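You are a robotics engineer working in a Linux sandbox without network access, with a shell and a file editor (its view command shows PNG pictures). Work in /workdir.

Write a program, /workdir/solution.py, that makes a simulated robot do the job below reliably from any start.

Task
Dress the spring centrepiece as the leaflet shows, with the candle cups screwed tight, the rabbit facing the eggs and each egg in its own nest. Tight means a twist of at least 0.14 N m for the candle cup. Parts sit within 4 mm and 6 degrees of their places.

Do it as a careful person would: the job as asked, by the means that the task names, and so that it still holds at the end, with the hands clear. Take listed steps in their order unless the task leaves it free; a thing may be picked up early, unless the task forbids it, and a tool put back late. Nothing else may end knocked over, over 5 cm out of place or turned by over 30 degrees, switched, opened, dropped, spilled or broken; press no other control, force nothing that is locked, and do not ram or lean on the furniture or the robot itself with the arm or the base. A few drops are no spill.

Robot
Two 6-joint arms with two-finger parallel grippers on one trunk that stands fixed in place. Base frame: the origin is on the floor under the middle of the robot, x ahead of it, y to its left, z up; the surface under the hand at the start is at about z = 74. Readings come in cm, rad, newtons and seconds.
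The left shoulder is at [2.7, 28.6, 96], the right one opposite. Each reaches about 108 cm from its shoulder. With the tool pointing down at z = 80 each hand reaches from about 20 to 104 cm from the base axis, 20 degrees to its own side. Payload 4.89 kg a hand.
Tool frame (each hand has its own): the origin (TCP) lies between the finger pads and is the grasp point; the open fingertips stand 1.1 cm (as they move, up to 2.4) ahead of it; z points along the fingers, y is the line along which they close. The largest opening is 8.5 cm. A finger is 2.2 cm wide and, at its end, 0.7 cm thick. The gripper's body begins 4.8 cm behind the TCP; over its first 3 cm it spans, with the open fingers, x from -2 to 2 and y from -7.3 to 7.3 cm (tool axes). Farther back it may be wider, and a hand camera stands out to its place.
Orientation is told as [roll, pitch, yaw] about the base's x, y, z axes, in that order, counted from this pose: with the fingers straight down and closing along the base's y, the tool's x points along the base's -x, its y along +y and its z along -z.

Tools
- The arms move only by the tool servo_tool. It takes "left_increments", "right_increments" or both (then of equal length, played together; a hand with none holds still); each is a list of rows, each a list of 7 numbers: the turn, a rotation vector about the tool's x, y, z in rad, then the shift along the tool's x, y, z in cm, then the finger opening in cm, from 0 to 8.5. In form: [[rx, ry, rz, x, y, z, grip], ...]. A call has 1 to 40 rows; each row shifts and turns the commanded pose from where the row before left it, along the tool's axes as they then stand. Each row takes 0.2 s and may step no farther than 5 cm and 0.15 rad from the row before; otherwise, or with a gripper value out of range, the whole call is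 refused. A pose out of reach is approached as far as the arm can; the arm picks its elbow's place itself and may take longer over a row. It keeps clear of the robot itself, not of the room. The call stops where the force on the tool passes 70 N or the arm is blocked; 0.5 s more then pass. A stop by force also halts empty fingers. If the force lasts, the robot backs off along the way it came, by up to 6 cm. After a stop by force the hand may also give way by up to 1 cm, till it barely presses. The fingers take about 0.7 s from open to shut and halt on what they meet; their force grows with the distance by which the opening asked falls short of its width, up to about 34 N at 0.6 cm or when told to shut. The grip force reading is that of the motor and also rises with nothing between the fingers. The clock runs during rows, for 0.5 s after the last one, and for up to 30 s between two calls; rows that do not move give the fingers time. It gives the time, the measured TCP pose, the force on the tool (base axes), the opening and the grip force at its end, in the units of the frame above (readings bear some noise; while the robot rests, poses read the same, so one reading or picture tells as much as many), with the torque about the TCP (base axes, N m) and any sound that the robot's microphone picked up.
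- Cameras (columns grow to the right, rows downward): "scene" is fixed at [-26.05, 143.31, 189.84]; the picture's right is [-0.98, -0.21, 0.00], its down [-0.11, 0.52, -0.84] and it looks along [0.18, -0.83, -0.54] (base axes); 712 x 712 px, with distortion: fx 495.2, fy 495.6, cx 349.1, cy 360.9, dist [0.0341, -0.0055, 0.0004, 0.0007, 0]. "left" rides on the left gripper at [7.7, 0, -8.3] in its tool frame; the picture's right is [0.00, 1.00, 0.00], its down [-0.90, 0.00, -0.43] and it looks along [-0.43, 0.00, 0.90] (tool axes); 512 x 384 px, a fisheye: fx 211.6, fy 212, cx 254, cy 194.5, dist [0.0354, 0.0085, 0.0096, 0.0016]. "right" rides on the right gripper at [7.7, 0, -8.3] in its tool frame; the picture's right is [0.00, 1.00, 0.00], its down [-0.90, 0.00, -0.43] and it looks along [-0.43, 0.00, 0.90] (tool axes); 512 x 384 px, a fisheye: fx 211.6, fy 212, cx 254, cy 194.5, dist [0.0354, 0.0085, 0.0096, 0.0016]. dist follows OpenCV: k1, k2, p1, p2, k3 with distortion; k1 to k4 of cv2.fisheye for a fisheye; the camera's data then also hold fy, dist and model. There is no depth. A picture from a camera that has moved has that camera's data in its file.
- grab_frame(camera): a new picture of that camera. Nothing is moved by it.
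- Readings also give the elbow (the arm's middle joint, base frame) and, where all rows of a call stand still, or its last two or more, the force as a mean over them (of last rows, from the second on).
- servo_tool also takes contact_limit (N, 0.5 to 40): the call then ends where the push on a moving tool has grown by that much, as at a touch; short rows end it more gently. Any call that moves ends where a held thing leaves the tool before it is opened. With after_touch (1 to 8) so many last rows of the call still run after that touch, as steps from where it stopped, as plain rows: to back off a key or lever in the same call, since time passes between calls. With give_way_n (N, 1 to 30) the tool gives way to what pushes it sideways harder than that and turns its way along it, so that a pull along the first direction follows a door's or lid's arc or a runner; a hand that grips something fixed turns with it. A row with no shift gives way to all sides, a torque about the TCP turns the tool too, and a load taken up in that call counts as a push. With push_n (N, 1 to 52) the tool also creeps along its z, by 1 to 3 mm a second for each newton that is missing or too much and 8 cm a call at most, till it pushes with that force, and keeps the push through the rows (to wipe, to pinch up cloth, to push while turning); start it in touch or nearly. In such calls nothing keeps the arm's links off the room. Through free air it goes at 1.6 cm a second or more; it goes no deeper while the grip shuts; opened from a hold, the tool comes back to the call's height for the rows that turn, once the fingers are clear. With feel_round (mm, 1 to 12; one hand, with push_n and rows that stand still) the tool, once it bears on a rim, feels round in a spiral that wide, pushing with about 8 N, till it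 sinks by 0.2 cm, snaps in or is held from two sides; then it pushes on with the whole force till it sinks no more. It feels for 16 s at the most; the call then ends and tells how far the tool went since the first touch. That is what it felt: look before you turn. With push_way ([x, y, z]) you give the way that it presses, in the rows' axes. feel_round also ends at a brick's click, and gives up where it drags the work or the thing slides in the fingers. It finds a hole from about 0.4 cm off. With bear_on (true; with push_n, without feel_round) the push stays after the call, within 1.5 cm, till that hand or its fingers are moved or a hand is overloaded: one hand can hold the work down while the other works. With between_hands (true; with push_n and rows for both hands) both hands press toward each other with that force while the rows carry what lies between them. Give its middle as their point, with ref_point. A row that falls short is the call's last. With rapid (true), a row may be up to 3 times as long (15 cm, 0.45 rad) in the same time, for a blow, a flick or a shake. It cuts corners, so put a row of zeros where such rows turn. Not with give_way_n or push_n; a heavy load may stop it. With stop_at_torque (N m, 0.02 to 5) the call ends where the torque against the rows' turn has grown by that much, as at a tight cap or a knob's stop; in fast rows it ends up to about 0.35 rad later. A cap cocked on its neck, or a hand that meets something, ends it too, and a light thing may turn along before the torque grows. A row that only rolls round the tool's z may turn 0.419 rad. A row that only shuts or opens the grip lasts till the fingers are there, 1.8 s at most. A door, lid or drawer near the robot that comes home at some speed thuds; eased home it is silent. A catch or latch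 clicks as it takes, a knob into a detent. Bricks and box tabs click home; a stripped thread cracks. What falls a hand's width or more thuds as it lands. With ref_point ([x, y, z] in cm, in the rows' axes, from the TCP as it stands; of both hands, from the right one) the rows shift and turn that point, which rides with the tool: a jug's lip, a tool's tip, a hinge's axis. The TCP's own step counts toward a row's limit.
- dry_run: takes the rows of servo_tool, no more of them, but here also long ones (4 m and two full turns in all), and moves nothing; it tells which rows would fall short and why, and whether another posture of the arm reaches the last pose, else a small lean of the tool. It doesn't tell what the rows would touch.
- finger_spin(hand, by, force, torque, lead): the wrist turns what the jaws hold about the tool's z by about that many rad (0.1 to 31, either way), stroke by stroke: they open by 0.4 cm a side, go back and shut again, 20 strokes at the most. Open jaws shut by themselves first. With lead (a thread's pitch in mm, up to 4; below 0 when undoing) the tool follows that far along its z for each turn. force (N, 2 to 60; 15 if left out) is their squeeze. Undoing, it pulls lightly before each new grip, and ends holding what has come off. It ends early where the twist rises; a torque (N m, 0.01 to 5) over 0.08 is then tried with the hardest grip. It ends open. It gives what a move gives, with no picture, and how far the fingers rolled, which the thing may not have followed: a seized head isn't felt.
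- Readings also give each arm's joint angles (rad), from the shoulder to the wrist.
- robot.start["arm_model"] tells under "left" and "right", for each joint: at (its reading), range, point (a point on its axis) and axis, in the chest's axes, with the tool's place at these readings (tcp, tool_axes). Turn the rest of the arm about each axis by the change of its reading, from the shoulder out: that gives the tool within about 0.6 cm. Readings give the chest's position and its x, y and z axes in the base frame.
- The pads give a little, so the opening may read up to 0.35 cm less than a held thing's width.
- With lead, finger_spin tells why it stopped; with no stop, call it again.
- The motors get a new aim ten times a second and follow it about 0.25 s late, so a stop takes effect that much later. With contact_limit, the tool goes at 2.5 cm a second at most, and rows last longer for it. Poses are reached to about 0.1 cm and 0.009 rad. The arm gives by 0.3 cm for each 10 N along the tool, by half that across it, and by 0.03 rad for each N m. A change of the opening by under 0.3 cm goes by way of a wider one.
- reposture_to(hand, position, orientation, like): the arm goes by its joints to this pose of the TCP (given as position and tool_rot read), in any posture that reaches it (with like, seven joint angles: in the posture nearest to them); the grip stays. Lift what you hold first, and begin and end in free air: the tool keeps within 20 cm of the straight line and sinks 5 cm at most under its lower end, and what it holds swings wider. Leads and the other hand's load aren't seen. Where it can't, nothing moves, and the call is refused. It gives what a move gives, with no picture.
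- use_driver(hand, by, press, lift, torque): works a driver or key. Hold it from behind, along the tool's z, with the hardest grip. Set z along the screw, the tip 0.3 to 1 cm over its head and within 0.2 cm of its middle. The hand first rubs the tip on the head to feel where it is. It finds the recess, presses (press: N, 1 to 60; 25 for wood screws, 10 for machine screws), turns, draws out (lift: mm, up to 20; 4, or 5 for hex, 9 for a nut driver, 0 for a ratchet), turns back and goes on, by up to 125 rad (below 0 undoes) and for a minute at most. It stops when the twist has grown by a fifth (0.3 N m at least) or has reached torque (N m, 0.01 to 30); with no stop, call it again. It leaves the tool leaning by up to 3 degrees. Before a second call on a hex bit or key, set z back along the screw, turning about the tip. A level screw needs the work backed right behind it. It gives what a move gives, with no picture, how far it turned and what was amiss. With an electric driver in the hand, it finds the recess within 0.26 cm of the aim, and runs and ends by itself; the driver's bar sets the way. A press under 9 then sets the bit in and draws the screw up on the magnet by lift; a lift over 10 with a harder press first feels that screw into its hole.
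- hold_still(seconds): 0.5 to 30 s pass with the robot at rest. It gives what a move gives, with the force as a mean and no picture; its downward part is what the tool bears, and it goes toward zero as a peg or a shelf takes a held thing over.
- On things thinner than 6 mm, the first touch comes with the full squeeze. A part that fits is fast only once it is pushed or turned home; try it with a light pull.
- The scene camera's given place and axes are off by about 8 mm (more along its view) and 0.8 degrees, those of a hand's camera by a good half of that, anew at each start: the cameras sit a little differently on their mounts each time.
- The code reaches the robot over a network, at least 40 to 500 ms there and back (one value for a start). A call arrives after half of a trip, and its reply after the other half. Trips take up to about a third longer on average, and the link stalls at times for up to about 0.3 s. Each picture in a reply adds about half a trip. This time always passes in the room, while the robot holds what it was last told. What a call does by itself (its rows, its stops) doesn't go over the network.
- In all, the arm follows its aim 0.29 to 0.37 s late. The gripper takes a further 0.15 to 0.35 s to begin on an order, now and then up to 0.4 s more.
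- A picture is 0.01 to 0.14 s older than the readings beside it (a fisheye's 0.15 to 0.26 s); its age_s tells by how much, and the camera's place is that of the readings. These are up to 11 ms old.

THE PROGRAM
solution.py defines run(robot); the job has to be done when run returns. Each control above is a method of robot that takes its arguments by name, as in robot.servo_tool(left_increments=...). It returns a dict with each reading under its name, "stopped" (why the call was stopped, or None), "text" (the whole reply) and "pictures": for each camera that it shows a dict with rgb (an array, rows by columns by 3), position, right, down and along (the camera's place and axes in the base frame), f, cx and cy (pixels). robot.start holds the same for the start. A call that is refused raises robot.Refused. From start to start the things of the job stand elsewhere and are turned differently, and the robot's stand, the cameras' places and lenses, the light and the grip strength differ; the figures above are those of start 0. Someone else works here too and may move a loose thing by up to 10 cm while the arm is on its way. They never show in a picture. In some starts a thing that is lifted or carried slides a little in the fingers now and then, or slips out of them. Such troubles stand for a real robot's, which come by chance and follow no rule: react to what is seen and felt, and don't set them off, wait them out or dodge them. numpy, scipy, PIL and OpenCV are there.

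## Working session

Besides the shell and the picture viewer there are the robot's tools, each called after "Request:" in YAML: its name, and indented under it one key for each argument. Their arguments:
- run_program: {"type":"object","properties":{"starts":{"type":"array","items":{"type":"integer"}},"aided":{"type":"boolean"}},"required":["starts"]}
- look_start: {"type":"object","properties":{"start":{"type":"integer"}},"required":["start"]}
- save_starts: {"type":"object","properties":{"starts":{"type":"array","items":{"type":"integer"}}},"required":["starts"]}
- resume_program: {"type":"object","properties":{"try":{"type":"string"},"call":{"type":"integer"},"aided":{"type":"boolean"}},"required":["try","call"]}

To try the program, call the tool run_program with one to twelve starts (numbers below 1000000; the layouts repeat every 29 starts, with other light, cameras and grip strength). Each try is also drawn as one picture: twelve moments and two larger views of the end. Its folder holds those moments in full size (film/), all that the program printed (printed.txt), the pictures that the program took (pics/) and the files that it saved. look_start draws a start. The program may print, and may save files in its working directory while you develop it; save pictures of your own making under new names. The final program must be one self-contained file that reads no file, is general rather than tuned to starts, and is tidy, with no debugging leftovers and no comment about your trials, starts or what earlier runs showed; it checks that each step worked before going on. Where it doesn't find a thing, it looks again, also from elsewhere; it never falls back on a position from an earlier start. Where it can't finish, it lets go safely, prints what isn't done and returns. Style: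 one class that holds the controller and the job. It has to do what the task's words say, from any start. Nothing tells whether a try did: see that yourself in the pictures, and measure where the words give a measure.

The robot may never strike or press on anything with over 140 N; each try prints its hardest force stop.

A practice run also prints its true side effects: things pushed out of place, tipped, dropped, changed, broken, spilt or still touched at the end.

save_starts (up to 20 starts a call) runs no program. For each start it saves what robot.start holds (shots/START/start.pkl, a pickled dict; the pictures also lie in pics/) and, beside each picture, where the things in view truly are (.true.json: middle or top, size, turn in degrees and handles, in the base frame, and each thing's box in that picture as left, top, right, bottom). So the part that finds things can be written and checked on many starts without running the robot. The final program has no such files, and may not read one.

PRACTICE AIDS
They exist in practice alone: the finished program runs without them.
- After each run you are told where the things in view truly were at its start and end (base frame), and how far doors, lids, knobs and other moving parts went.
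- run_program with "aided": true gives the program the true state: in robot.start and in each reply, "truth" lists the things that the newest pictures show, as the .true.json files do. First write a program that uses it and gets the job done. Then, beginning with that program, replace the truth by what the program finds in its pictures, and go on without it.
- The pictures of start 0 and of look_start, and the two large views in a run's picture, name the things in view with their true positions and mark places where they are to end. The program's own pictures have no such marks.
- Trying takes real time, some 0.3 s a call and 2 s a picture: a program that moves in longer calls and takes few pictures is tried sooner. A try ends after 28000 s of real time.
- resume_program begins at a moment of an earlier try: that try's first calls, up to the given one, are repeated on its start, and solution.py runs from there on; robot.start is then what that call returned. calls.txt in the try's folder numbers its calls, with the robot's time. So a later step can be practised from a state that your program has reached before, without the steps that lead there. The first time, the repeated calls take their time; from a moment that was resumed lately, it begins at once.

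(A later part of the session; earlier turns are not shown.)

```bash
cd /workdir && cat src/g_room.py
```

```text
# ---------------------------------------------------------------- room to move

def solid(pose, low, high):
    """A box between two corners, in the axes of a pose."""
    low, high = np.array(low, float), np.array(high, float)
    return Record(inverse=inv(pose @ frame((low + high) / 2)), half=(high - low) / 2)


def furniture(table):
    """The table and what stands round it: the wall, a cabinet with a lamp, a second table and the robot's stand."""
    (front, right, top), (back, left, _) = table
    return [solid(np.eye(4), low, high) for low, high in [
        ([front, -200, 0], [200, left, top]), ([back - 1, -200, 0], [200, 200, 200]),
        ([front + 13, left, 0], [200, 200, top + 13]), ([front + 13, left + 11, 0], [200, 200, 200]),
        ([front, -200, 0], [200, right - 25, top + 25]), ([-50, -60, 0], [17, 60, 83]), ([-50, -6, 0], [4, 6, 200])]]


def racks(things, height):
    """The blocks in which the carrots and the fences wait."""
    boxes = []
    for kind, low, high in ((CARROT, [-10, -8.2, 0], [10, 2.2, 2.5]), (FENCE, [-7.5, -6.2, 0], [7.5, 6.2, 2.6])):
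        row = np.array([thing.pose[:2, 3] for thing in things if thing.kind is kind and lean(thing.pose) < 0.15])
        if len(row) > 1:
            along = row[row[:, 0].argmax()] - row[row[:, 0].argmin()]
            boxes.append(solid(frame([*row.mean(0), height], yawed(np.arctan2(along[1], along[0]))), low, high))
    return boxes


def hand_spheres(width):
    """Spheres (x, y, z, radius) that cover the gripper and its camera, in the tool frame."""
    tip, y = fingertip(width), width / 2
    finger = [(x, y + radius, tip - back, radius) for back, radius, across in (
        (0.33, 0.35, (-0.78, 0, 0.78)), (1.0, 0.55, (-0.6, 0.6)), (1.8, 0.7, (-0.5, 0.5)), (2.7, 0.7, (-0.5, 0.5)),
        (3.6, 0.8, (-0.45, 0.45)), (4.6, 1.15, (-0.5, 0.5))) for x in across]
    finger += [(0, y + 1 + k * (4.5 - y), tip - 4.6 - k * (3.6 + tip), 1.3 + 0.8 * k) for k in (0.35, 0.7, 1)]
    body = [(0, y, -7.1, 2.4) for y in (-2, 0, 2)] + [(0, 0, z, 4.0) for z in (-12, -15.5, -19)]
    camera = [(8.3, 0, -10, 2.8), (5, 0, -11, 2.1), (-4.3, 0, -10, 2.4)]
    return np.vstack([finger, np.multiply(finger, [1, -1, 1, 1]), body, camera])


def posed(poses, spheres):
    """The spheres carried by each of the poses."""
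    centres = spheres[..., :3] @ np.swapaxes(poses[..., :3, :3], -1, -2) + poses[..., None, :3, 3]
    return np.concatenate([centres, np.broadcast_to(spheres[..., 3:], centres.shape[:-1] + (1,))], -1)


def arm_spheres(arm, poses, spheres):
    """The same, together with spheres for the wrist, the forearm and the upper arm."""
    joints = posture(arm, poses).joints
    radii = np.broadcast_to(np.c_[[6, 6.5, 7.8, 6.5, 6, 6, 6, 6, 8, 6.5, 6.5]], joints[..., :1].shape)
    return np.concatenate([posed(poses, spheres), np.concatenate([joints, radii], -1)], -2)


def to_solid(box, points):
    out = np.abs(carried(box.inverse, points)) - box.half
    x, y, z = np.moveaxis(out, -1, 0)
    return np.sqrt(np.square(np.maximum(out, 0)) @ np.ones(3)) + np.minimum(np.maximum(np.maximum(x, y), z), 0)


def room(scene, spheres, favour=1.0, enough=4.0):
    """The least gap between each set of spheres and the scene; gaps to solids count favour times."""
    points, radii = spheres[..., :3].reshape(-1, 3), spheres[..., 3].ravel()
    least = np.full(len(points), enough)
    for group in (radii < 1.5, radii >= 1.5):
        if group.any():
            near, size = points[group], radii[group]
            gaps = scene.tree.query(near, distance_upper_bound=size.max() + enough)[0] - size
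            centre = (near.min(0) + near.max(0)) / 2
            for box in scene.solids:
                if to_solid(box, centre) < np.linalg.norm(near.max(0) - centre) + size.max() + enough:
                    gaps = np.minimum(gaps, favour * (to_solid(box, near) - size))
            least[group] = np.minimum(gaps, enough)
    return least.reshape(spheres.shape[:-1]).min(-1)


def apart(spheres, others):
    """The least gap between each set of spheres and all of the others."""
    others = others.reshape(-1, 4)
    distance = cdist(spheres.reshape(-1, 4)[:, :3], others[:, :3]) - others[:, 3]
    return (distance.min(1).reshape(spheres.shape[:-1]) - spheres[..., 3]).min(-1)


def backed(tool, by):
    return tool @ frame([0, 0, -by])


def within_reach(arm, pose):
    """The pose, drawn toward the arm's root if it lies too far out."""
    while posture(arm, pose).span > arm.upper + arm.fore - 1.5:
        pose = shifted(pose, 0.5 * unit((arm.root - pose[:3, 3]) * [1, 1, 0.2]))
    return pose


def find_route(arm, scene, spheres, start, end, lowest, others):
    """The corners of the lowest way up, across and down that keeps well clear of the scene and of other spheres."""
    best, most = None, 0.3
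    for lift, bow in sorted(itertools.product(np.arange(0, 36, 1.5), (0, 9, 18)), key=lambda way: way[0] + 0.5 * way[1]):
        level = max(min(start[2, 3], end[2, 3]), lowest) + lift
        corners = [within_reach(arm, shifted(pose, UP * (level - pose[2, 3]))) if level > pose[2, 3] else pose
                   for pose in (start, end)]
        if bow:
            line = between(arm, *corners)
            corners.insert(1, shifted(line[len(line) // 2], [-bow, 0, 0]))
        across = np.array(corners[:1] + [pose for a, b in zip(corners, corners[1:]) for pose in between(arm, a, b, 1.8)])
        if posture(arm, across[1:]).fine.all():
            least = room(scene, arm_spheres(arm, across, spheres)).min()
            if len(others):
                whole = np.array([*between(arm, start, corners[0]), *across, *between(arm, corners[-1], end)])
                least = min(least, apart(arm_spheres(arm, whole, spheres), others).min())
            if least > most:
                best, most = corners + [end], least
            if least >= 3.0:
                break
    return best


def aligned(kind, pose, goal):
    """Of the poses that look like the goal, the one nearest to the pose."""
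    if kind.turns == 24:
        return frame(goal[:3, 3], turn(swing(pose[:3, 2], goal[:3, 2])) @ pose[:3, :3])
    alike = [goal @ frame([0, 0, 0], yawed(2 * np.pi * k / kind.turns)) for k in range(kind.turns)]
    return max(alike, key=lambda other: np.trace(other[:3, :3].T @ pose[:3, :3]))


def is_alike(kind, pose, other):
    """Whether a thing would look much the same at both poses."""
    return gap(pose, other) < 6 and twist(pose, aligned(kind, pose, other)) < 0.5


def rate_grasps(arms, scene, kind, pose, holds):
    """For each hand and way to hold a thing at this pose: the best tool pose, its cost and the room round it."""
    alike = np.array([pose @ frame([0, 0, 0], yawed(2 * np.pi * k / kind.turns)) for k in range(kind.turns)])
    numbers = np.repeat(np.arange(len(holds)), len(alike))
    tools = np.concatenate([alike @ hold.tool for hold in holds])
    numbers, tools = numbers[tools[:, 2, 2] < -0.3], tools[tools[:, 2, 2] < -0.3]
    ways = np.stack([tools, backed(tools, 2.5), shifted(tools, 3 * UP), backed(tools, 7), shifted(tools, 6 * UP)], 1)
    costs = {}
    for hand, arm in arms.items():
        stance = posture(arm, ways)
        good, gaps = stance.fine.all(1), np.zeros(len(tools))
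        gaps[good] = room(scene, arm_spheres(arm, tools[good], NOTHING))
        strain = 0.008 * stance.span[:, 0] + 0.04 * np.maximum(stance.span.max(1) - 76, 0) ** 2 + 0.08 * stance.roll[:, 0] ** 2
        tilt = np.arccos(np.minimum(-tools[:, 2, 2], 1))
        costs[hand] = np.where(gaps > 0.8, strain + 2 * tilt ** 2 + 0.4 * (4 - gaps) ** 2, np.inf)
    gaps = np.where(np.min(list(costs.values()), 0) < np.inf, 2.0, -1.0)
    spheres = np.array([hand_spheres(hold.opening) for hold in holds])[numbers]
    for stage in range(4):
        good = gaps > -0.5
        gaps[good] = np.minimum(gaps[good], room(scene, posed(ways[good, stage], spheres[good]), 3.0, 2.0))
    tightness = np.where(gaps > -0.5, 2 * np.maximum(1.4 - gaps, 0) ** 2 + 25 * np.maximum(0.3 - gaps, 0), np.inf)
    rated = {}
    for hand, number in itertools.product(arms, np.unique(numbers)):
        cost = np.where(numbers == number, costs[hand] + tightness + holds[number].cost, np.inf)
        if cost.min() < np.inf:
            rated[hand, number] = Record(tool=tools[cost.argmin()], cost=cost.min(), room=gaps[cost.argmin()])
    return rated


def match_grasps(picks, puts):
    """The cheapest grasp that serves both to pick a thing up and to put it down."""
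    plans = [Record(hand=key[0], number=key[1], pick=picks[key], put=puts[key], cost=picks[key].cost + puts[key].cost)
             for key in picks if key in puts]
    return min(plans, key=lambda plan: plan.cost, default=Record(cost=np.inf))


def onward_cost(kind, picks, puts):
    """What it takes to get a thing on from a resting place: in one go, or by standing it up first."""
    righting = [grasp.cost + 7 for (_, number), grasp in picks.items() if kind.holds[number].tool[2, 2] < -0.45]
    return min([match_grasps(picks, puts).cost, 16] + righting)


def find_meeting(arms, scene, held, height):
    """Where a hand best offers the fence that it took up flat, and the other hand's hold on it; None if nowhere."""
    giver, taker, best = held.hand, OTHER[held.hand], None
    for x, yaw, face in itertools.product((50, 58), (0, 0.4, -0.4), (np.pi / 2, -np.pi / 2)):
        pose = frame([x, 0, height + 15], yawed(yaw) @ turn([SIDE[giver] * np.pi / 4, 0, 0]) @ yawed(face))
        offer = pose @ inv(held.pose)
        giving = arm_spheres(arms[giver], offer, hand_spheres(held.width + 2))
        for hold, half in itertools.product(FENCE.holds, (0, np.pi)):
            grasp = frame([0, 0, 0], yawed(half)) @ hold.tool
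            ways = np.array([backed(pose @ grasp, by) for by in (0, 2, 4, 7)])
            stances = posture(arms[giver], offer), posture(arms[taker], ways)
            if max(offer[2, 2], ways[0, 2, 2]) < -0.4 and all(stance.fine.all() for stance in stances):
                taking = arm_spheres(arms[taker], ways, hand_spheres(hold.opening))
                spare = min(apart(taking, giving).min(), room(scene, taking).min() - 2, room(scene, giving) - 2)
                cost = 12 * grasp[2, 2] - 3 * min(spare, 1.5) + 0.05 * sum(np.max(stance.roll ** 2) for stance in stances)
                if spare > 0.3 and (best is None or cost < best.cost):
                    best = Record(offer=offer, hold=hold, grasp=grasp, cost=cost)
    return best


def outlooks(mount, point, rises, distances):
    """Tool poses all round a point with the camera aimed at it."""
    poses = []
    for yaw, rise, distance in itertools.product(np.arange(24) * np.pi / 12, rises, distances):
        tool = pointing([0, 0, 0], yaw, rise - np.arcsin(mount[2, 2]))
        camera = tool @ mount
        poses.append(shifted(tool, point - distance * camera[:3, 2] - camera[:3, 3]))
    return np.array(poses)
```

```bash
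cd /workdir && sed -n 1,380p src/s_job.py
```

```text
# ---------------------------------------------------------------- the job

# Camera stations of the left hand from the bed's middle (mirrored for the right): ahead, aside, up, yaw and pitch.
WIDE_LOOKS = [(-8, 40, 30, 0, 0), (12, 36, 28, 0, -0.2), (4, 20, 29, -1.57, 0), (-10, 12, 30, 0, 0)]
CLOSE_LOOKS = [(-2, 6, 16, -1.2, 0), (1, 2, 18, 0, 0.2), (-2, -4, 16, 1.2, 0), (-7, 0, 16, 0, -0.4)]
LAST_LOOKS = [(-2, 14, 24, -1.0, 0), (-6, 8, 24, 0, -0.2), (-2, -2, 24, 1.0, 0)]
OPEN = 8.5
HOVER = 2.6
# A candle's end that is more mottled than this has the wick.
WICK = 0.021
# The cups' thread: its pitch in mm, its length in rad, the height of a cup's foot at its end and the twist in N m.
PITCH, THREAD, SCREWED_DOWN, TIGHT = 1.2, 18.5, 2.95, 0.2


class Centrepiece:
    """Drives both arms and dresses the centrepiece. A step that goes wrong raises RuntimeError and is tried again."""

    def __init__(self, robot):
        self.robot = robot
        self.reading = dict(robot.start)
        self.arms = {hand: arm_geometry(robot.start, hand) for hand in HANDS}
        self.aim = {hand: self.tool(hand) for hand in HANDS}
        self.grip = dict.fromkeys(HANDS, OPEN)
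        self.mounts, self.casts = {}, dict.fromkeys(HANDS, np.zeros(3))
        for hand in HANDS:
            picture = robot.start["pictures"][hand]
            camera = frame(picture["position"], np.transpose([picture[axis] for axis in ("right", "down", "along")]))
            self.mounts[hand] = inv(self.tool(hand)) @ camera
        self.height = 74.0
        self.bed = self.table = self.held = self.origin = None
        self.bed_lost = False
        self.solids = [solid(np.eye(4), [20, -200, 0], [200, 200, self.height + 11])]
        self.leaflet = Record(kind=LEAFLET, pose=None)
        self.things = [Record(kind=kind, pose=None, last=None, views=[], place=None, fresh=False, misses=[])
                       for kind, count in STOCK for _ in range(count)]
        self.places = [Record(kind=kind, pose=frame([a, b, kind.seat], yawed(yaw)), mouth=kind.mouth, done=False)
                       for kind, a, b, yaw in STEPS]

    # ------------------------------------------------------------ moving

    def tool(self, hand):
        axes = Rotation.from_euler("xyz", self.reading[hand + "_tool_rot"]).as_matrix()
        return frame(self.reading[hand + "_position"], axes @ DOWN)

    def call(self, name, **arguments):
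        """Use one of the robot's controls, and draw the remembered aims toward where the hands really are."""
        self.reading.update(getattr(self.robot, name)(**arguments))
        for hand in HANDS:
            aim, tool = self.aim[hand], self.tool(hand)
            trust = 1.0 if gap(aim, tool) > 0.2 or twist(aim, tool) > 0.03 else 0.3
            error = inv(aim) @ tool
            self.aim[hand] = nudged(aim, trust * np.r_[error[:3, 3], turn_vector(error[:3, :3])])
        if self.held:
            self.held.thing.pose = self.tool(self.held.hand) @ self.held.pose
            if self.reading[self.held.hand + "_width"] < self.held.width - min(1.0, 0.5 * self.held.width):
                thing, self.held = self.held.thing, None
                self.lose(thing)
                raise RuntimeError(f"the {thing.kind.name} slipped out of the fingers")
        return self.reading["stopped"]

    def play(self, hand, poses, **options):
        """Send a hand through these poses; tells why it was stopped, if it was."""
        for first in range(0, len(poses), 40):
            part = poses[first:first + 40]
            steps = [inv(a) @ b for a, b in zip([self.aim[hand]] + part, part)]
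            rows = [np.r_[turn_vector(step[:3, :3]), step[:3, 3], self.grip[hand]].tolist() for step in steps]
            self.aim[hand] = part[-1]
            if self.call("servo_tool", **{hand + "_increments": rows}, **options):
                break
        return self.reading["stopped"]

    def line(self, hand, corners, step):
        """Poses from the hand's aim through these corners, with a pause at each so that it isn't cut."""
        poses = []
        for a, b in zip([self.aim[hand]] + corners, corners):
            if gap(a, b) > 0.01 or twist(a, b) > 0.001:
                poses += poses[-1:] + between(self.arms[hand], a, b, step)
        return poses or corners[-1:]

    def go(self, hand, corners, step=3.0):
        """Move through free air, and make sure of having arrived."""
        stopped = self.play(hand, self.line(hand, corners, step))
        if stopped or gap(self.tool(hand), corners[-1]) > 1.0:
            self.call("hold_still", seconds=1.0)
            raise RuntimeError(f"the {hand} hand didn't get where it was sent ({stopped or 'it fell short'})")

    def set_grip(self, hand, opening):
        self.grip[hand] = float(opening)
        self.play(hand, [self.aim[hand]])

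    def known(self, without=None):
        return [thing for thing in [self.leaflet] + self.things if thing.pose is not None and thing is not without]

    def scene(self, without=None):
        bed = [] if self.bed is None else [solid(self.bed, [-10.3, -18.3, 0], [10.3, 18.3, BED_TOP])]
        return Record(tree=cKDTree(np.vstack([as_blockers(self.known(without))[:, :3], -UP])), solids=self.solids + bed)

    def bulk(self, hand):
        """Spheres for a hand and for what it holds, in its tool frame."""
        if self.held and self.held.hand == hand:
            cloud = carried(self.held.pose, self.held.thing.kind.cloud[::2])
            return np.vstack([hand_spheres(self.held.width), np.c_[cloud, np.zeros(len(cloud))]])
        return hand_spheres(max(self.grip[hand], self.reading[hand + "_width"]))

    def body(self, hand, poses=None):
        """Spheres for a whole arm at these tool poses, or as it stands."""
        return arm_spheres(self.arms[hand], np.array([self.aim[hand]] if poses is None else poses), self.bulk(hand))

    def arm_is_clear(self, hand, tool, thing):
        return room(self.scene(thing), arm_spheres(self.arms[hand], tool[None], NOTHING))[0] > 0.5

    def route(self, hand, target, others=NOTHING):
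        """A load is carried low; an empty hand stays above anything that may have been put in its way."""
        load = self.held.thing if self.held and self.held.hand == hand else None
        return find_route(self.arms[hand], self.scene(load), self.bulk(hand), self.aim[hand], target,
                          self.height + (0 if load else 14.5), others)

    def travel(self, hand, target, then=()):
        """Go to a pose clear of everything; the other hand makes way, also for the poses that are to follow."""
        other = OTHER[hand]
        busy = self.held and self.held.hand == other
        for _ in range(2):
            corners = self.route(hand, target, self.body(other) if busy else NOTHING)
            if corners is None:
                raise RuntimeError(f"no free way for the {hand} hand")
            if busy or self.make_way(other, self.body(hand, self.line(hand, corners, 4.0) + list(then))):
                return self.go(hand, corners, 2.2 if self.held and not busy else 3.5)
            # The other hand may be hemmed in by this one, which then has to give it room to rise.
            self.make_way(hand, self.body(other, [shifted(self.aim[other], up * UP) for up in (0, 6, 12)]))
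        raise RuntimeError(f"the {other} hand can't make way")

    def make_way(self, hand, spheres):
        """Take a hand out of the way of these spheres, no farther than needed; tells whether it is."""
        if apart(self.body(hand), spheres)[0] > 4:
            return True
        side, scene = SIDE[hand], self.scene()
        spots = [shifted(self.aim[hand], [-back, side * out, up]) for back, out, up in block([0, 10], [12, 24], [4, 12])]
        spots += [pointing([x, side * y, 108]) for x, y in ((40, 45), (40, 60), (26, 68))]
        for spot in sorted(spots, key=lambda spot: gap(spot, self.aim[hand])):
            body = self.body(hand, [spot])
            if posture(self.arms[hand], spot).fine and room(scene, body)[0] > 3 and apart(body, spheres)[0] > 5:
                corners = self.route(hand, spot, self.body(OTHER[hand]))
                if corners:
                    self.go(hand, corners, 3.5)
                    return True
        return False

    # ------------------------------------------------------------ looking

    def view(self, picture, hand, grippers):
        return make_view(picture, hand, self.mounts[hand], self.casts[hand], grippers)

    def look(self, *hands):
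        self.call("hold_still", seconds=0.5)
        grippers = {hand: (self.tool(hand), self.reading[hand + "_width"]) for hand in HANDS}
        return [self.view(self.robot.grab_frame(camera=hand)["pictures"][hand], hand, grippers) for hand in hands]

    def tour(self, stations, offset=0.0):
        """Pictures by each hand from these stations round the bed."""
        views = []
        for hand in HANDS:
            self.grip[hand], side = OPEN, SIDE[hand]
            for ahead, aside, up, yaw, pitch in stations:
                place = self.bed[:3, 3] + [ahead - abs(offset), side * (aside + offset), up]
                self.travel(hand, within_reach(self.arms[hand], pointing(place, side * yaw, pitch)))
                views += self.look(hand)
        return views

    def spot_bed(self, views):
        """The bed's pose from these pictures, or else from other places."""
        for x, y, hand in itertools.product((55, 68), (12, -5), HANDS):
            sightings = [rings for rings in (find_bed(view, self.height) for view in views) if rings]
            if sightings:
                return max(sightings, key=lambda rings: len(rings.numbers)).bed
            self.travel(hand, pointing([x, SIDE[hand] * y, self.height + 31]))
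            views = self.look(hand)
        raise RuntimeError("the bed wasn't found")

    def calibrate_cameras(self):
        """Calibrate both cameras on the bed's rings; gives the pictures that were taken for it."""
        grippers = {hand: (self.tool(hand), OPEN) for hand in HANDS}
        views = [self.view(self.robot.start["pictures"][hand], hand, grippers) for hand in HANDS]
        for offset in (0.0, 2.0, -2.0):
            self.bed = self.spot_bed(views)
            self.leaflet.pose = frame(self.bed[:3, 3] + [12, 0, 0])
            views, mounts, bed = self.tour(WIDE_LOOKS + CLOSE_LOOKS, offset), self.mounts, self.bed
            for reach, turning in ((2.1, 0.036), (0.45, 0.0)):
                mounts, bed, counts = calibrate(views, mounts, bed, reach, turning)
                self.casts = {hand: np.median([view.cast for view in views if view.hand == hand], 0) for hand in HANDS}
                views = [make_view(view.picture, view.hand, mounts[view.hand], self.casts[view.hand], view.grippers)
                         for view in views]
            if min(counts) >= 30:
                self.mounts, self.bed = mounts, bed
                return views
            views = self.look_round(self.bed[:3, 3])
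        raise RuntimeError("the cameras don't show the bed's rings well enough")

    def get_bearings(self):
        """Find the bed, the table, the leaflet and all that lies about."""
        views = self.calibrate_cameras()
        self.height = self.bed[2, 3]
        views = [view for view in views if view.tool[2, 3] > self.height + 22]
        self.table = find_table(views, self.height)
        if self.table is None:
            raise RuntimeError("the table wasn't found")
        self.leaflet.pose = find_leaflet(views, self.bed).pose
        self.find_missing(views, fallen=False)
        self.solids = furniture(self.table) + racks(self.known(), self.height)
        if any(thing.pose is None for thing in self.things if thing.kind.holds):
            self.find_missing(self.tour(WIDE_LOOKS, 5.0), fallen=True)
            self.solids = furniture(self.table) + racks(self.known(), self.height)

    def find_missing(self, views, fallen, near=None):
        """Search these pictures for the things whose whereabouts aren't known, over the table or near a point."""
        (front, right, _), (back, left, _) = self.table
        spots = block(np.arange(front, back, 0.7), np.arange(right, left, 0.7), self.height + np.arange(1, 7.5))
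        behind = carried(inv(self.leaflet.pose), spots)
        spots = spots[(behind[:, 0] < -1) | (np.abs(behind[:, 1]) > 22)]
        if near is not None:
            spots = spots[np.linalg.norm((spots - near)[:, :2], axis=1) < 20]
        on_bed = (np.abs(carried(inv(self.bed), spots)[:, :2]) < [11, 19]).all(1)
        for region in (spots[~on_bed], spots[on_bed & fallen & (spots[:, 2] > self.height + BED_TOP)]):
            proof = evidence(views, region) if len(region) else None
            for kind, _ in STOCK:
                missing = [thing for thing in self.things if thing.kind is kind and thing.pose is None]
                if missing and proof:
                    colour = proof(lambda view: likeness(view, kind.tints[:1]) * over_table(view, self.table, self.leaflet.pose))
                    fits = search(kind, len(missing), fallen or kind is BALL, views, region, colour / 255, self.height,
                                  self.known())
                    for thing, found in zip(missing, fits):
                        thing.pose, thing.views = found.pose, found.views[:2]

    def lose(self, thing):
        """Note that a thing isn't where it was thought to be."""
        if thing.place:
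            thing.place.done = False
        thing.last, thing.pose, thing.place = carried(thing.pose, thing.kind.core), None, None

    def stations(self, point, rises, distances):
        """The hands and their poses in free air from which a camera is aimed at a point."""
        scene, options = self.scene(), []
        for hand in HANDS:
            self.grip[hand] = OPEN
            poses = outlooks(self.mounts[hand], point, rises, distances)
            poses = poses[posture(self.arms[hand], poses).fine]
            options += [(hand, pose) for pose in poses[room(scene, self.body(hand, poses)) > 3]] if len(poses) else []
        return options

    def look_round(self, point):
        """Three pictures of a point from above, each from as far from the others as the hands can get."""
        options, views = self.stations(point, (0.95, 1.2), (28,)), []
        for _ in options[:3]:
            hand, pose = max(options, key=lambda option: min(
                [25] + [gap(option[1] @ self.mounts[option[0]], view.pose) for view in views])
                - 0.15 * gap(option[1], self.aim[option[0]]) - 2 * twist(option[1], self.aim[option[0]]))
            self.travel(hand, pose)
            views += self.look(hand)
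        return views

    def look_for(self, thing):
        """Search for a thing round the spot where it was last, and then all over the table."""
        thing.fresh = True
        if thing.pose is None and thing.last is not None:
            point, thing.last = np.r_[thing.last[:2], self.height + 3], None
            self.find_missing(self.look_round(point), True, point)
        for offset in (0.0, 7.0):
            if thing.pose is None:
                self.find_missing(self.tour(WIDE_LOOKS, offset), True)
        if thing.pose is None:
            raise LookupError(f"the {thing.kind.name} wasn't found")

    def wick_mark(self, thing, pose):
        """How mottled the top of a fallen candle looks if this is its pose; undecided if no camera can see it."""
        top, blockers, axis = candle_top(thing.kind, pose), as_blockers(self.known(thing)), pose[:3, 2]

        def sight(station):
            eye = (station[1] @ self.mounts[station[0]])[:3, 3]
            return facing(eye, top, axis) * (not hidden(eye, top, blockers).any())

        best = max(self.stations(top.mean(0), (0.55, 0.75, 0.95), (20, 26)), key=sight, default=None)
        if best is None or sight(best) < 0.018:
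            return WICK
        self.travel(*best)
        view, = self.look(best[0])
        return min(mottle(view, top + by * axis) for by in np.arange(-1.5, 1.6, 0.25))

    def watch(self, hand, then, seen=()):
        """Bring a hand's camera to where it best shows how the other one holds its thing; tells whether it went.

        If the thing has been seen already, the hand goes only to a place that would show much more.
        """
        thing, holder = self.held.thing, OTHER[hand]
        self.grip[hand] = OPEN
        point = carried(thing.pose, thing.kind.middle * 0.7)
        poses = np.concatenate([[self.aim[hand]], outlooks(self.mounts[hand], point, (0.55, 0.75, 0.95), (25, 31, 40))])
        poses = poses[posture(self.arms[hand], poses).fine]
        body, holding = self.body(hand, poses), self.body(holder, [self.aim[holder], *then])
        poses = poses[(room(self.scene(thing), body) > 3) & (apart(body, holding) > 4)]
        blockers = np.vstack([as_blockers(self.known(thing)),
                              arm_spheres(self.arms[holder], self.aim[holder], hand_spheres(self.held.width))])
        cameras = [view.pose for view in seen] or [self.aim[holder] @ self.mounts[holder]]
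        so_far = sum(insight(thing.kind, thing.pose, camera[:3, 3], blockers) for camera in cameras)
        options = []
        for pose in poses:
            camera, fingers = pose @ self.mounts[hand], posed(pose, hand_spheres(OPEN))
            left = doubt(so_far + insight(thing.kind, thing.pose, camera[:3, 3], np.vstack([blockers, fingers])))
            if not seen or left < doubt(so_far) - 0.045 and gap(pose, self.aim[hand]) > 3:
                options.append((12 * left + 8 * (1 - unit(point - camera[:3, 3]) @ camera[:3, 2])
                                + 0.004 * gap(pose, self.aim[hand]) + 0.1 * twist(pose, self.aim[hand]), pose))
        for _, pose in sorted(options, key=lambda option: option[0])[:12]:
            corners = self.route(hand, pose, self.body(holder))
            if corners:
                self.go(hand, corners, 3.5)
                return True
        return False

    def follow_bed(self, views):
        """Keep track of small shifts of the bed by the rings that are still in sight, and notice if it has gone."""
        blockers = as_blockers(self.known())
        rims = [carried(self.bed, lathe([(radius + 0.4, BED_TOP)], 6) + [a, b, 0]) for a, b, radius in RINGS]
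        clear = np.array([[facing(view.pose[:3, 3], rim, UP) > 0.012 and sees(view, rim).all()
                           and not hidden(view.pose[:3, 3], rim, blockers).any() for rim in rims] for view in views])
        self.bed_lost, counts = False, []
        for reach, turning, share in ((0.45, 0.0, 0.25), (1.5, 0.048, 0.5)):
            sightings = []
            for view, in_sight in zip(views, clear):
                rings = find_rings(view, self.bed, reach, turning)
                keep = in_sight[rings.numbers]
                sightings.append((view, Record(numbers=np.array(rings.numbers, int)[keep], pixels=rings.pixels[keep])))
            counts.append(sum(len(rings.numbers) for _, rings in sightings))
            if counts[-1] >= max(4, share * clear.sum()):
                return self.move_bed(fit_bed(self.bed, sightings))
        self.bed_lost = clear.sum() >= 10 and counts[0] < 0.25 * clear.sum()

    def regain_bed(self):
        if self.bed_lost:
            self.move_bed(self.spot_bed(self.look_round(self.bed[:3, 3])))
            self.bed_lost = False

    def move_bed(self, pose):
        for thing in self.things:
            if thing.place:
                thing.pose = pose @ inv(self.bed) @ thing.pose
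        self.bed = pose

    def fit_held(self, views):
        """See how the held thing really sits in the fingers."""
        thing, tool = self.held.thing, self.tool(self.held.hand)
        kind, blockers = thing.kind, as_blockers(self.known(thing))

        def fitted(pose, tilting=0.15, reach=0.8):
            return fit(kind, pose, views, [0.6, 0.3, 0.6] + [tilting] * 3, blockers, reach=reach, axes=tool[:3, :3])

        found = fitted(thing.pose)
        slips = block([0.3, 1.0, 1.8, 2.7], [0], [0])
        if found.score < 0.6:
            slips = block([-0.8, 0.3, 1.0, 1.8, 2.7], [0, -0.25, 0.25, -0.55, 0.55], spins(kind))
        starts = [shifted(nudged(tool, [0, 0, 0, 0, angle, 0]) @ nudged(self.held.pose, [0, 0, 0, 0, 0, spin]), -down * UP)
                  for down, angle, spin in slips]
        if kind is BALL:
            starts.append(along_bark(carried(found.pose, kind.core), views))
        slid = max(map(fitted, starts), key=lambda found: found.merit)
        if slid.score > 0.5 and slid.merit > 1.25 * max(found.merit, 0) + 2:
            found = fitted(slid.pose)
        if kind is BALL:
            # A thin stem can settle its own width off, so start again all round.
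            starts = [found.pose @ frame(kind.core, turn(by)) @ frame(-kind.core) for by in lathe([(0.1, 0), (0.22, 0)], 6)]
            swung = max((fitted(pose, reach=0.3) for pose in starts), key=lambda found: found.merit)
            found = fitted(swung.pose, reach=0.3) if swung.merit > found.merit + 1.5 else found
        upright = frame(found.pose[:3, 3], thing.pose[:3, :3])
        if twist(aligned(kind, found.pose, upright), found.pose) < kind.wobble:
            found = fitted(upright, 0.002)
        if found.score > 0.4:
            thing.pose, self.held.pose = found.pose, inv(tool) @ found.pose
        return found

    def measure(self, thing, place, views):
        """Fit a thing in its place, and judge whether it sits there as it should."""
        kind, goal, blockers = thing.kind, self.bed @ place.pose, as_blockers(self.known(thing))
        fitted = lambda pose: fit(kind, pose, views, [1, 1, 0.5, 0.1, 0.1, 0.2], blockers, self.height + place.mouth)
```

```bash
cd /workdir && sed -n 381,770p src/s_job.py
```

```text
        found = fitted(goal)
        if found.score < 0.75 and not kind.racked:
            starts = [recognise(kind, carried(goal, kind.core), True, views, self.height, blockers).pose]
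            starts += [nudged(goal, [x, y, 0.6, 0.22 * y, -0.22 * x, spin])
                       for x, y, _ in lathe([(0.7, 0)], 6) for spin in spins(kind)]
            tipped = max(map(fitted, starts), key=lambda found: found.merit)
            found = fitted(tipped.pose) if tipped.merit > 1.25 * max(found.merit, 0) + 2 else found
        ideal = aligned(kind, found.pose, goal)
        off = np.linalg.norm(carried(found.pose, kind.core) - carried(ideal, kind.core))
        limits = kind.play * (1.3 if thing.place else 1.0)
        found.good = found.score > 0.45 and (limits > [off, twist(found.pose, ideal)]).all()
        return found

    def inspect(self, thing, place, views):
        """Whether a thing sits in its place, with a second look in doubt; if it doesn't, note where it is."""
        found = self.measure(thing, place, views)
        if not found.good:
            found = self.measure(thing, place, self.look_round(carried(self.bed @ place.pose, thing.kind.core)))
        if found.good:
            thing.pose, thing.views = self.bed @ place.pose, []
        elif found.score > 0.45:
            thing.pose, thing.views, thing.place, place.done = found.pose, found.views[:2], None, False
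        else:
            self.lose(thing)
        return found.good

    def check_neighbours(self, thing, views):
        """Whether the loose things round a thing are still where they were; any that has been moved is looked for."""
        near = [other for other in self.things if other is not thing and other.pose is not None
                and not other.place and not other.fresh and gap(other.pose, thing.pose) < 30]
        moved = [other for other in near if is_absent(other.kind, other.pose, views, as_blockers(self.known(other)),
                                                      floor_for(other.kind, other.pose, self.height))]
        for other in moved:
            self.lose(other)
        for other in moved:
            self.attempt(self.look_for, other)
        return not moved

    # ------------------------------------------------------------ planning

    def rate(self, thing, pose):
        """The grasps for a thing at this pose; a hand and a hold that have gone wrong with it cost more."""
        rated = rate_grasps(self.arms, self.scene(thing), thing.kind, pose, thing.kind.holds)
        for key, grasp in rated.items():
            grasp.cost += 0.8 * thing.misses.count(key) ** 2 + 0.3 * sum(hand == key[0] for hand, _ in thing.misses)
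        return rated

    def choose(self, place):
        """The thing that lies in this place's way, or else the one that leaves the easiest work for the other places."""
        loose = [thing for thing in self.things if thing.kind is place.kind and not thing.place]
        for thing in loose:
            if thing.pose is None and thing.last is not None:
                self.attempt(self.look_for, thing)
        if all(thing.pose is None for thing in loose):
            self.look_for(loose[0])
        loose = [thing for thing in loose if thing.pose is not None]
        wanted = carried(self.bed @ place.pose, place.kind.cloud)
        distance = lambda thing: cdist(carried(thing.pose, place.kind.cloud), wanted).min()
        nearest = min(loose, key=distance)
        if len(loose) == 1 or distance(nearest) < 0.8:
            return nearest
        places = [place] + [other for other in self.places if other.kind is place.kind and not other.done and other is not place]
        picks = [self.rate(thing, thing.pose) for thing in loose]
        puts = [self.rate(nearest, self.bed @ other.pose) for other in places[:len(loose)]]
        least = lambda rated: min([grasp.cost for grasp in rated.values()], default=100)
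        costs = np.array([[min(match_grasps(pick, put).cost, least(pick) + least(put) + 7) for pick in picks]
                          for put in puts])
        costs[0] *= 1.2
        return loose[linear_sum_assignment(costs)[1][0]]

    def resting_places(self, thing):
        """For each of some free spots, nearest first: the ways to put a thing down there for a while."""
        kind = thing.kind
        if kind is FENCE:
            yield [place for place in self.places if place.kind is kind and not place.done]
            return
        (front, right, _), (back, left, _) = self.table
        spots = block(np.arange(front + 8, back - 8, 2), np.arange(right + 8, left - 8, 2), [self.height + 2])
        scene = self.scene(thing)
        scene.solids = scene.solids[1:]
        free = room(scene, np.c_[spots, np.zeros(len(spots))][:, None], enough=10.0)
        way = np.linalg.norm(spots - thing.pose[:3, 3], axis=1) + 0.7 * np.linalg.norm(spots - self.bed[:3, 3], axis=1)
        cost = np.where(free > kind.radius + 1, way + 1.5 * (10 - free) ** 2, np.inf)
        ways = [axes for axes in postures(kind, True)[::3] if abs(axes[2, 2]) < 0.2 or axes[2, 2] > 0.99 and not kind.racked]
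        for _ in range(8):
            if cost.min() == np.inf:
                return
            spot, places = spots[cost.argmin()], []
            cost[np.linalg.norm(spots - spot, axis=1) < 9] = np.inf
            for axes in ways:
                pose = frame([*(spot - axes @ kind.middle)[:2], self.height - (kind.corners @ axes[2]).min()], axes)
                places.append(Record(kind=kind, pose=inv(self.bed) @ pose, mouth=pose[2, 3] - self.height))
            yield places

    def plan(self, thing, place):
        """How to take a thing to its place: in one go, by way of a spot that suits better, or from hand to hand."""
        picks, puts = self.rate(thing, thing.pose), self.rate(thing, self.bed @ place.pose)
        best = match_grasps(picks, puts)
        best.place = place
        if best.cost > 7.5 and picks and puts:
            for number, rests in enumerate(self.resting_places(thing)):
                for rest in (rest for rest in rests if not is_alike(thing.kind, thing.pose, self.bed @ rest.pose)):
                    rated = self.rate(thing, self.bed @ rest.pose)
                    first = match_grasps(picks, rated)
                    first.place, first.cost = rest, first.cost + onward_cost(thing.kind, rated, puts) + 1.5
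                    best = first if first.cost < best.cost else best
                if number >= 1 and best.cost < 14:
                    break
        if best.cost == np.inf and picks and thing.kind is FENCE:
            takers = {hand for hand, _ in puts}
            hand, number = min(picks, key=lambda key: picks[key].cost + 5 * (OTHER[key[0]] not in takers))
            best = Record(hand=hand, number=number, pick=picks[hand, number], put=None, place=place, cost=0.0)
        if best.cost == np.inf:
            self.lose(thing)
            raise LookupError(f"no grasp takes the {thing.kind.name} to its place")
        best.hold = thing.kind.holds[best.number]
        return best

    # ------------------------------------------------------------ handling

    def approach(self, thing, plan):
        """Bring the hand before a thing and look: the tool pose for the grasp, or None if it needs a new plan."""
        hand, kind, before = plan.hand, thing.kind, thing.pose
        self.grip[hand] = min(OPEN, plan.hold.opening + np.clip(plan.pick.room - 0.6, 0, 1.0))
        self.travel(hand, backed(plan.pick.tool, 7), [plan.pick.tool])
        views, blockers = self.look(hand), as_blockers(self.known(thing))
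        found = refit(kind, before, views, self.height, blockers)
        if not self.check_neighbours(thing, views):
            return None
        if found.score < 0.45 or np.linalg.norm(carried(found.pose, kind.core) - carried(before, kind.core)) > 1.0:
            self.lose(thing)
            self.look_for(thing)
            return None
        both = refit(kind, found.pose, views + thing.views, self.height, blockers, 0.3)
        thing.pose = both.pose if both.score > found.score - 0.15 else found.pose
        tool = aligned(kind, before, thing.pose) @ inv(before) @ plan.pick.tool
        close = gap(tool, plan.pick.tool) < 0.3 + 0.5 * max(plan.pick.room, 0)
        return tool if close and self.arm_is_clear(hand, tool, thing) else None

    def seize(self, thing, hand, hold, tool):
        """Go down over a thing, shut the fingers and make sure by their opening that they hold it."""
        opening = self.grip[hand]
        self.play(hand, self.line(hand, [backed(tool, 6), tool], 0.5), contact_limit=6)
        if gap(self.tool(hand), tool) < 0.45:
            self.set_grip(hand, 0)
            width = self.reading[hand + "_width"]
            if abs(width - hold.width) < 0.35 + 0.15 * hold.width:
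                pose = inv(self.tool(hand)) @ thing.pose
                pose[1, 3] -= carried(pose, hold.point)[1]
                return Record(hand=hand, thing=thing, pose=pose, width=width, opening=hold.opening)
            self.set_grip(hand, opening)
        self.go(hand, [backed(self.aim[hand], 7)], 1.5)
        raise RuntimeError(f"the fingers missed the {thing.kind.name}")

    def pick(self, thing, plan, tool):
        """Take a thing up, noting the place that it leaves; tells whether it came free."""
        in_hole = thing.kind.racked and lean(thing.pose) < 0.15
        self.origin = Record(kind=thing.kind, pose=inv(self.bed) @ thing.pose,
                             mouth=thing.pose[2, 3] - self.height + (2 if in_hole else 0))
        self.held = self.seize(thing, plan.hand, plan.hold, tool)
        for other in self.things:
            other.fresh = False
        if self.is_caught():
            self.release(plan.pick.room)
            return False
        self.go(plan.hand, [shifted(self.aim[plan.hand], 2.2 * UP)], 0.6)
        return True

    def is_caught(self):
        """Whether the held thing is a cup whose thread has taken, so that the bed would come along; tried by a light pull."""
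        hand, thing = self.held.hand, self.held.thing
        if thing.kind is not CUP or all(gap(thing.pose, self.bed @ place.pose) > 2 for place in self.places[:2]):
            return False
        low = self.aim[hand]
        self.play(hand, self.line(hand, [shifted(low, 0.9 * UP)], 0.3))
        caught = self.reading[hand + "_wrist_force"][2] < -5
        if caught:
            self.play(hand, self.line(hand, [low], 0.3))
        return caught

    def hand_over(self, place):
        """Pass a fence that lay flat to the other hand, which takes it by its top; gives its grasp for the place."""
        thing, giver, taker = self.held.thing, self.held.hand, OTHER[self.held.hand]
        meeting = find_meeting(self.arms, self.scene(thing), self.held, self.height)
        if meeting is None:
            raise RuntimeError("the hands have no room to pass the fence")
        self.travel(giver, meeting.offer)
        self.watch(taker, [])
        self.fit_held(self.look(*HANDS))
        self.grip[taker] = meeting.hold.opening + 0.6
        self.travel(taker, backed(thing.pose @ meeting.grasp, 7))
        self.fit_held(self.look(*HANDS))
        self.release(1.0, self.seize(thing, taker, meeting.hold, thing.pose @ meeting.grasp))
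        grasp = self.rate_held(place)
        if grasp is None:
            raise RuntimeError(f"the {taker} hand doesn't reach the fence's place")
        return grasp

    def rate_held(self, place):
        """The best tool pose that puts the held thing in this place, as it now sits in the fingers."""
        held = self.held
        hold = Record(tool=inv(held.pose), opening=held.opening, cost=0.0)
        rated = rate_grasps({held.hand: self.arms[held.hand]}, self.scene(held.thing), place.kind, self.bed @ place.pose, [hold])
        return rated.get((held.hand, 0))

    def lower(self, place, tool, touches):
        """Let the held thing down into its place, feeling round wider after each earlier touch; tells if it went in."""
        hand, thing = self.held.hand, self.held.thing
        depth = place.mouth - place.pose[2, 3]
        high = lambda: thing.pose[2, 3] - self.height - place.pose[2, 3]
        press = lambda **options: self.play(hand, [self.aim[hand]] * 4, push_n=8, push_way=(-self.aim[hand][2, :3]).tolist(),
                                            **options)
        way = self.line(hand, [shifted(tool, UP * (depth + 0.8)), shifted(tool, -0.7 * UP)], 0.3)
        if "blocked" in (self.play(hand, way, contact_limit=4) or ""):
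            raise RuntimeError(f"the {hand} arm was blocked")
        for options in ({}, {"feel_round": 2.5 + 0.5 * touches}):
            if touches and max(0.3, depth - 0.45) < high() < depth + 0.9:
                press(**options)
        if 0.3 < high() < depth - 0.45:
            press(give_way_n=2)
        aside = np.linalg.norm((thing.pose - self.bed @ place.pose)[:2, 3])
        if not depth:
            return high() < 0.8
        return high() < 0.15 and aside < 1.2 or high() < np.clip(depth - 0.6, 0.35, 0.75) and aside < 0.7

    def put(self, place, grasp):
        """Carry the held thing over a place, look at it there with both cameras, set it in and let go."""
        hand, thing = self.held.hand, self.held.thing
        rise = UP * (place.mouth - place.pose[2, 3] + HOVER)
        tool, touches = grasp.tool, 0
        self.travel(hand, shifted(tool, rise), [tool, backed(tool, 7)])
        self.watch(OTHER[hand], [tool, backed(tool, 7)])
        for _ in range(6):
            views = self.look(*HANDS)
            self.follow_bed(views)
            if self.bed_lost and place is not self.origin:
                raise RuntimeError("the bed isn't where it was")
            if self.watch(OTHER[hand], [tool, backed(tool, 7)], views):
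                views += self.look(OTHER[hand])
            self.fit_held(views)
            before, tool = tool, aligned(thing.kind, thing.pose, self.bed @ place.pose) @ inv(self.held.pose)
            if gap(tool, before) > 0.8 or twist(tool, before) > 0.12 or not self.arm_is_clear(hand, tool, thing):
                grasp = self.rate_held(place)
                if grasp is None:
                    raise RuntimeError(f"the {thing.kind.name} has slid too far in the fingers")
                tool = grasp.tool
                self.travel(hand, shifted(tool, rise), [tool, backed(tool, 7)])
                self.watch(OTHER[hand], [tool, backed(tool, 7)])
            elif self.lower(place, tool, touches) or self.is_caught():
                return self.release(grasp.room)
            else:
                touches += 1
                self.go(hand, [shifted(tool, rise)], 0.6)
        raise RuntimeError(f"the {thing.kind.name} didn't go into its place")

    def release(self, spare, taken_over=None):
        """Open the holding fingers, wider if there is room to spare, and draw them back."""
        held, self.held = self.held, taken_over
        self.set_grip(held.hand, min(OPEN, held.opening + np.clip(spare - 0.6, 0, 1.0)))
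        self.go(held.hand, [backed(self.aim[held.hand], 7)], 1.2)

    def put_back(self):
        """Put the held thing back where it was, or else on a free spot."""
        for place in itertools.chain([self.origin], *self.resting_places(self.held.thing)):
            grasp = self.rate_held(place)
            if grasp:
                return self.put(place, grasp)

    def let_go(self):
        """Lower the held thing onto whatever is beneath it, and open the fingers."""
        thing, hand = self.held.thing, self.held.hand
        foot = carried(thing.pose, thing.kind.corners)[:, 2].min()
        self.play(hand, self.line(hand, [shifted(self.aim[hand], UP * (self.height - foot))], 0.4), contact_limit=4)
        self.lose(thing)
        self.release(0.0)

    def spin(self, hand, by):
        """Turn what is between the fingers; tells how far they rolled and whether the twist reached TIGHT."""
        stopped = self.call("finger_spin", hand=hand, by=by, force=15, torque=TIGHT, lead=np.copysign(PITCH, by))
        return abs(self.reading["fingers rolled"]), "torque" in (stopped or "")

    def tighten(self, thing, place):
        """Screw a cup down on its stud; if it binds before the end of the thread, undo it and begin again."""
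        upright = [hold for hold in CUP.holds if hold.tool[2, 2] < -0.999][:1]
        rated = rate_grasps(self.arms, self.scene(thing), CUP, self.bed @ place.pose, upright)
        if not rated:
            raise RuntimeError("no hand reaches the candle cup from straight above")
        (hand, _), grasp = min(rated.items(), key=lambda item: item[1].cost + 0.02 * gap(item[1].tool, self.aim[item[0][0]]))
        self.grip[hand] = 6.5
        self.travel(hand, backed(grasp.tool, 5), [nudged(grasp.tool, [0, 0, 0, 0, 0, k * np.pi / 4]) for k in range(8)])
        self.play(hand, self.line(hand, [grasp.tool], 0.5), contact_limit=6)
        turned = 0.0
        for _ in range(4):
            rolled, tight = self.spin(hand, 24)
            turned += rolled
            if tight and turned > 0.6 * THREAD:
                place.pose = shifted(place.pose, UP * (SCREWED_DOWN - place.pose[2, 3]))
                thing.pose, thing.place, place.done = self.bed @ place.pose, place, True
            elif tight:
                self.spin(hand, -THREAD)
                turned = 0.0
            if place.done or turned > 2.5 * THREAD:
                break
        self.set_grip(hand, 6.5)
        self.go(hand, [shifted(self.aim[hand], 7 * UP)], 1.2)
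        if not place.done:
            raise RuntimeError("the candle cup didn't screw down tight")

    # ------------------------------------------------------------ the work

    def attempt(self, step, *arguments):
        """Do a step; if it goes wrong, say why and give the trouble."""
        try:
            step(*arguments)
        except (RuntimeError, LookupError, ValueError, self.robot.Refused) as trouble:
            print(f"Trouble: {trouble}.")
            return trouble
        return None

    def fill(self, place):
        """One attempt to bring the right thing a step nearer to its place."""
        self.regain_bed()
        thing = self.choose(place)
        if thing.kind.tints == ["wax"] and lean(thing.pose) > 0.6:
            thing.pose = max(thing.pose, end_for_end(thing.kind, thing.pose), key=lambda pose: self.wick_mark(thing, pose))
        plan = self.plan(thing, place)
        try:
            tool = self.approach(thing, plan)
            if tool is None:
                return
            if not self.pick(thing, plan, tool):
                return self.tighten(thing, place)
            self.put(plan.place, plan.put or self.hand_over(place))
        except (RuntimeError, self.robot.Refused):
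            thing.misses.append((plan.hand, plan.number))
            raise
        views = self.look(*HANDS)
        self.follow_bed(views)
        self.regain_bed()
        if plan.place is not place:
            found = refit(thing.kind, thing.pose, views, self.height, as_blockers(self.known(thing)), 1.6)
            thing.pose, thing.views = found.pose, views
        elif not self.inspect(thing, place, views):
            raise RuntimeError(f"the {thing.kind.name} doesn't sit right")
        elif thing.kind is CUP:
            self.tighten(thing, place)
        else:
            thing.place, place.done = place, True

    def dress(self):
        """Fill the open places in the leaflet's order; a candle waits for its cup."""
        for number, place in enumerate(self.places):
            patience = 10 * all(other.done for other in self.places[:number] if gap(other.pose, place.pose) < 2.5)
            while patience > 0 and not place.done:
                patience -= 5 if isinstance(self.attempt(self.fill, place), LookupError) else 1
                for step in (self.put_back, self.let_go):
                    if self.held:
                        self.attempt(step)

    def review(self):
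        """Look the work over, and open any place again whose thing no longer sits in it."""
        views = self.tour(LAST_LOOKS)
        for thing in self.things:
            if thing.place and thing.kind is not CUP:
                self.inspect(thing, thing.place, best_views(views, carried(thing.pose, thing.kind.core), 4))

    def run(self):
        if self.attempt(self.get_bearings) is None:
            for _ in range(3):
                self.dress()
                self.attempt(self.review)
                if all(place.done for place in self.places):
                    break
        for hand in HANDS:
            self.attempt(self.travel, hand, pointing([42, SIDE[hand] * 42, 108]))
        left = [place.kind.name for place in self.places if not place.done]
        print("Not done: " + ", ".join(left) + "." if left else "The centrepiece is dressed.")


def run(robot):
    Centrepiece(robot).run()
```

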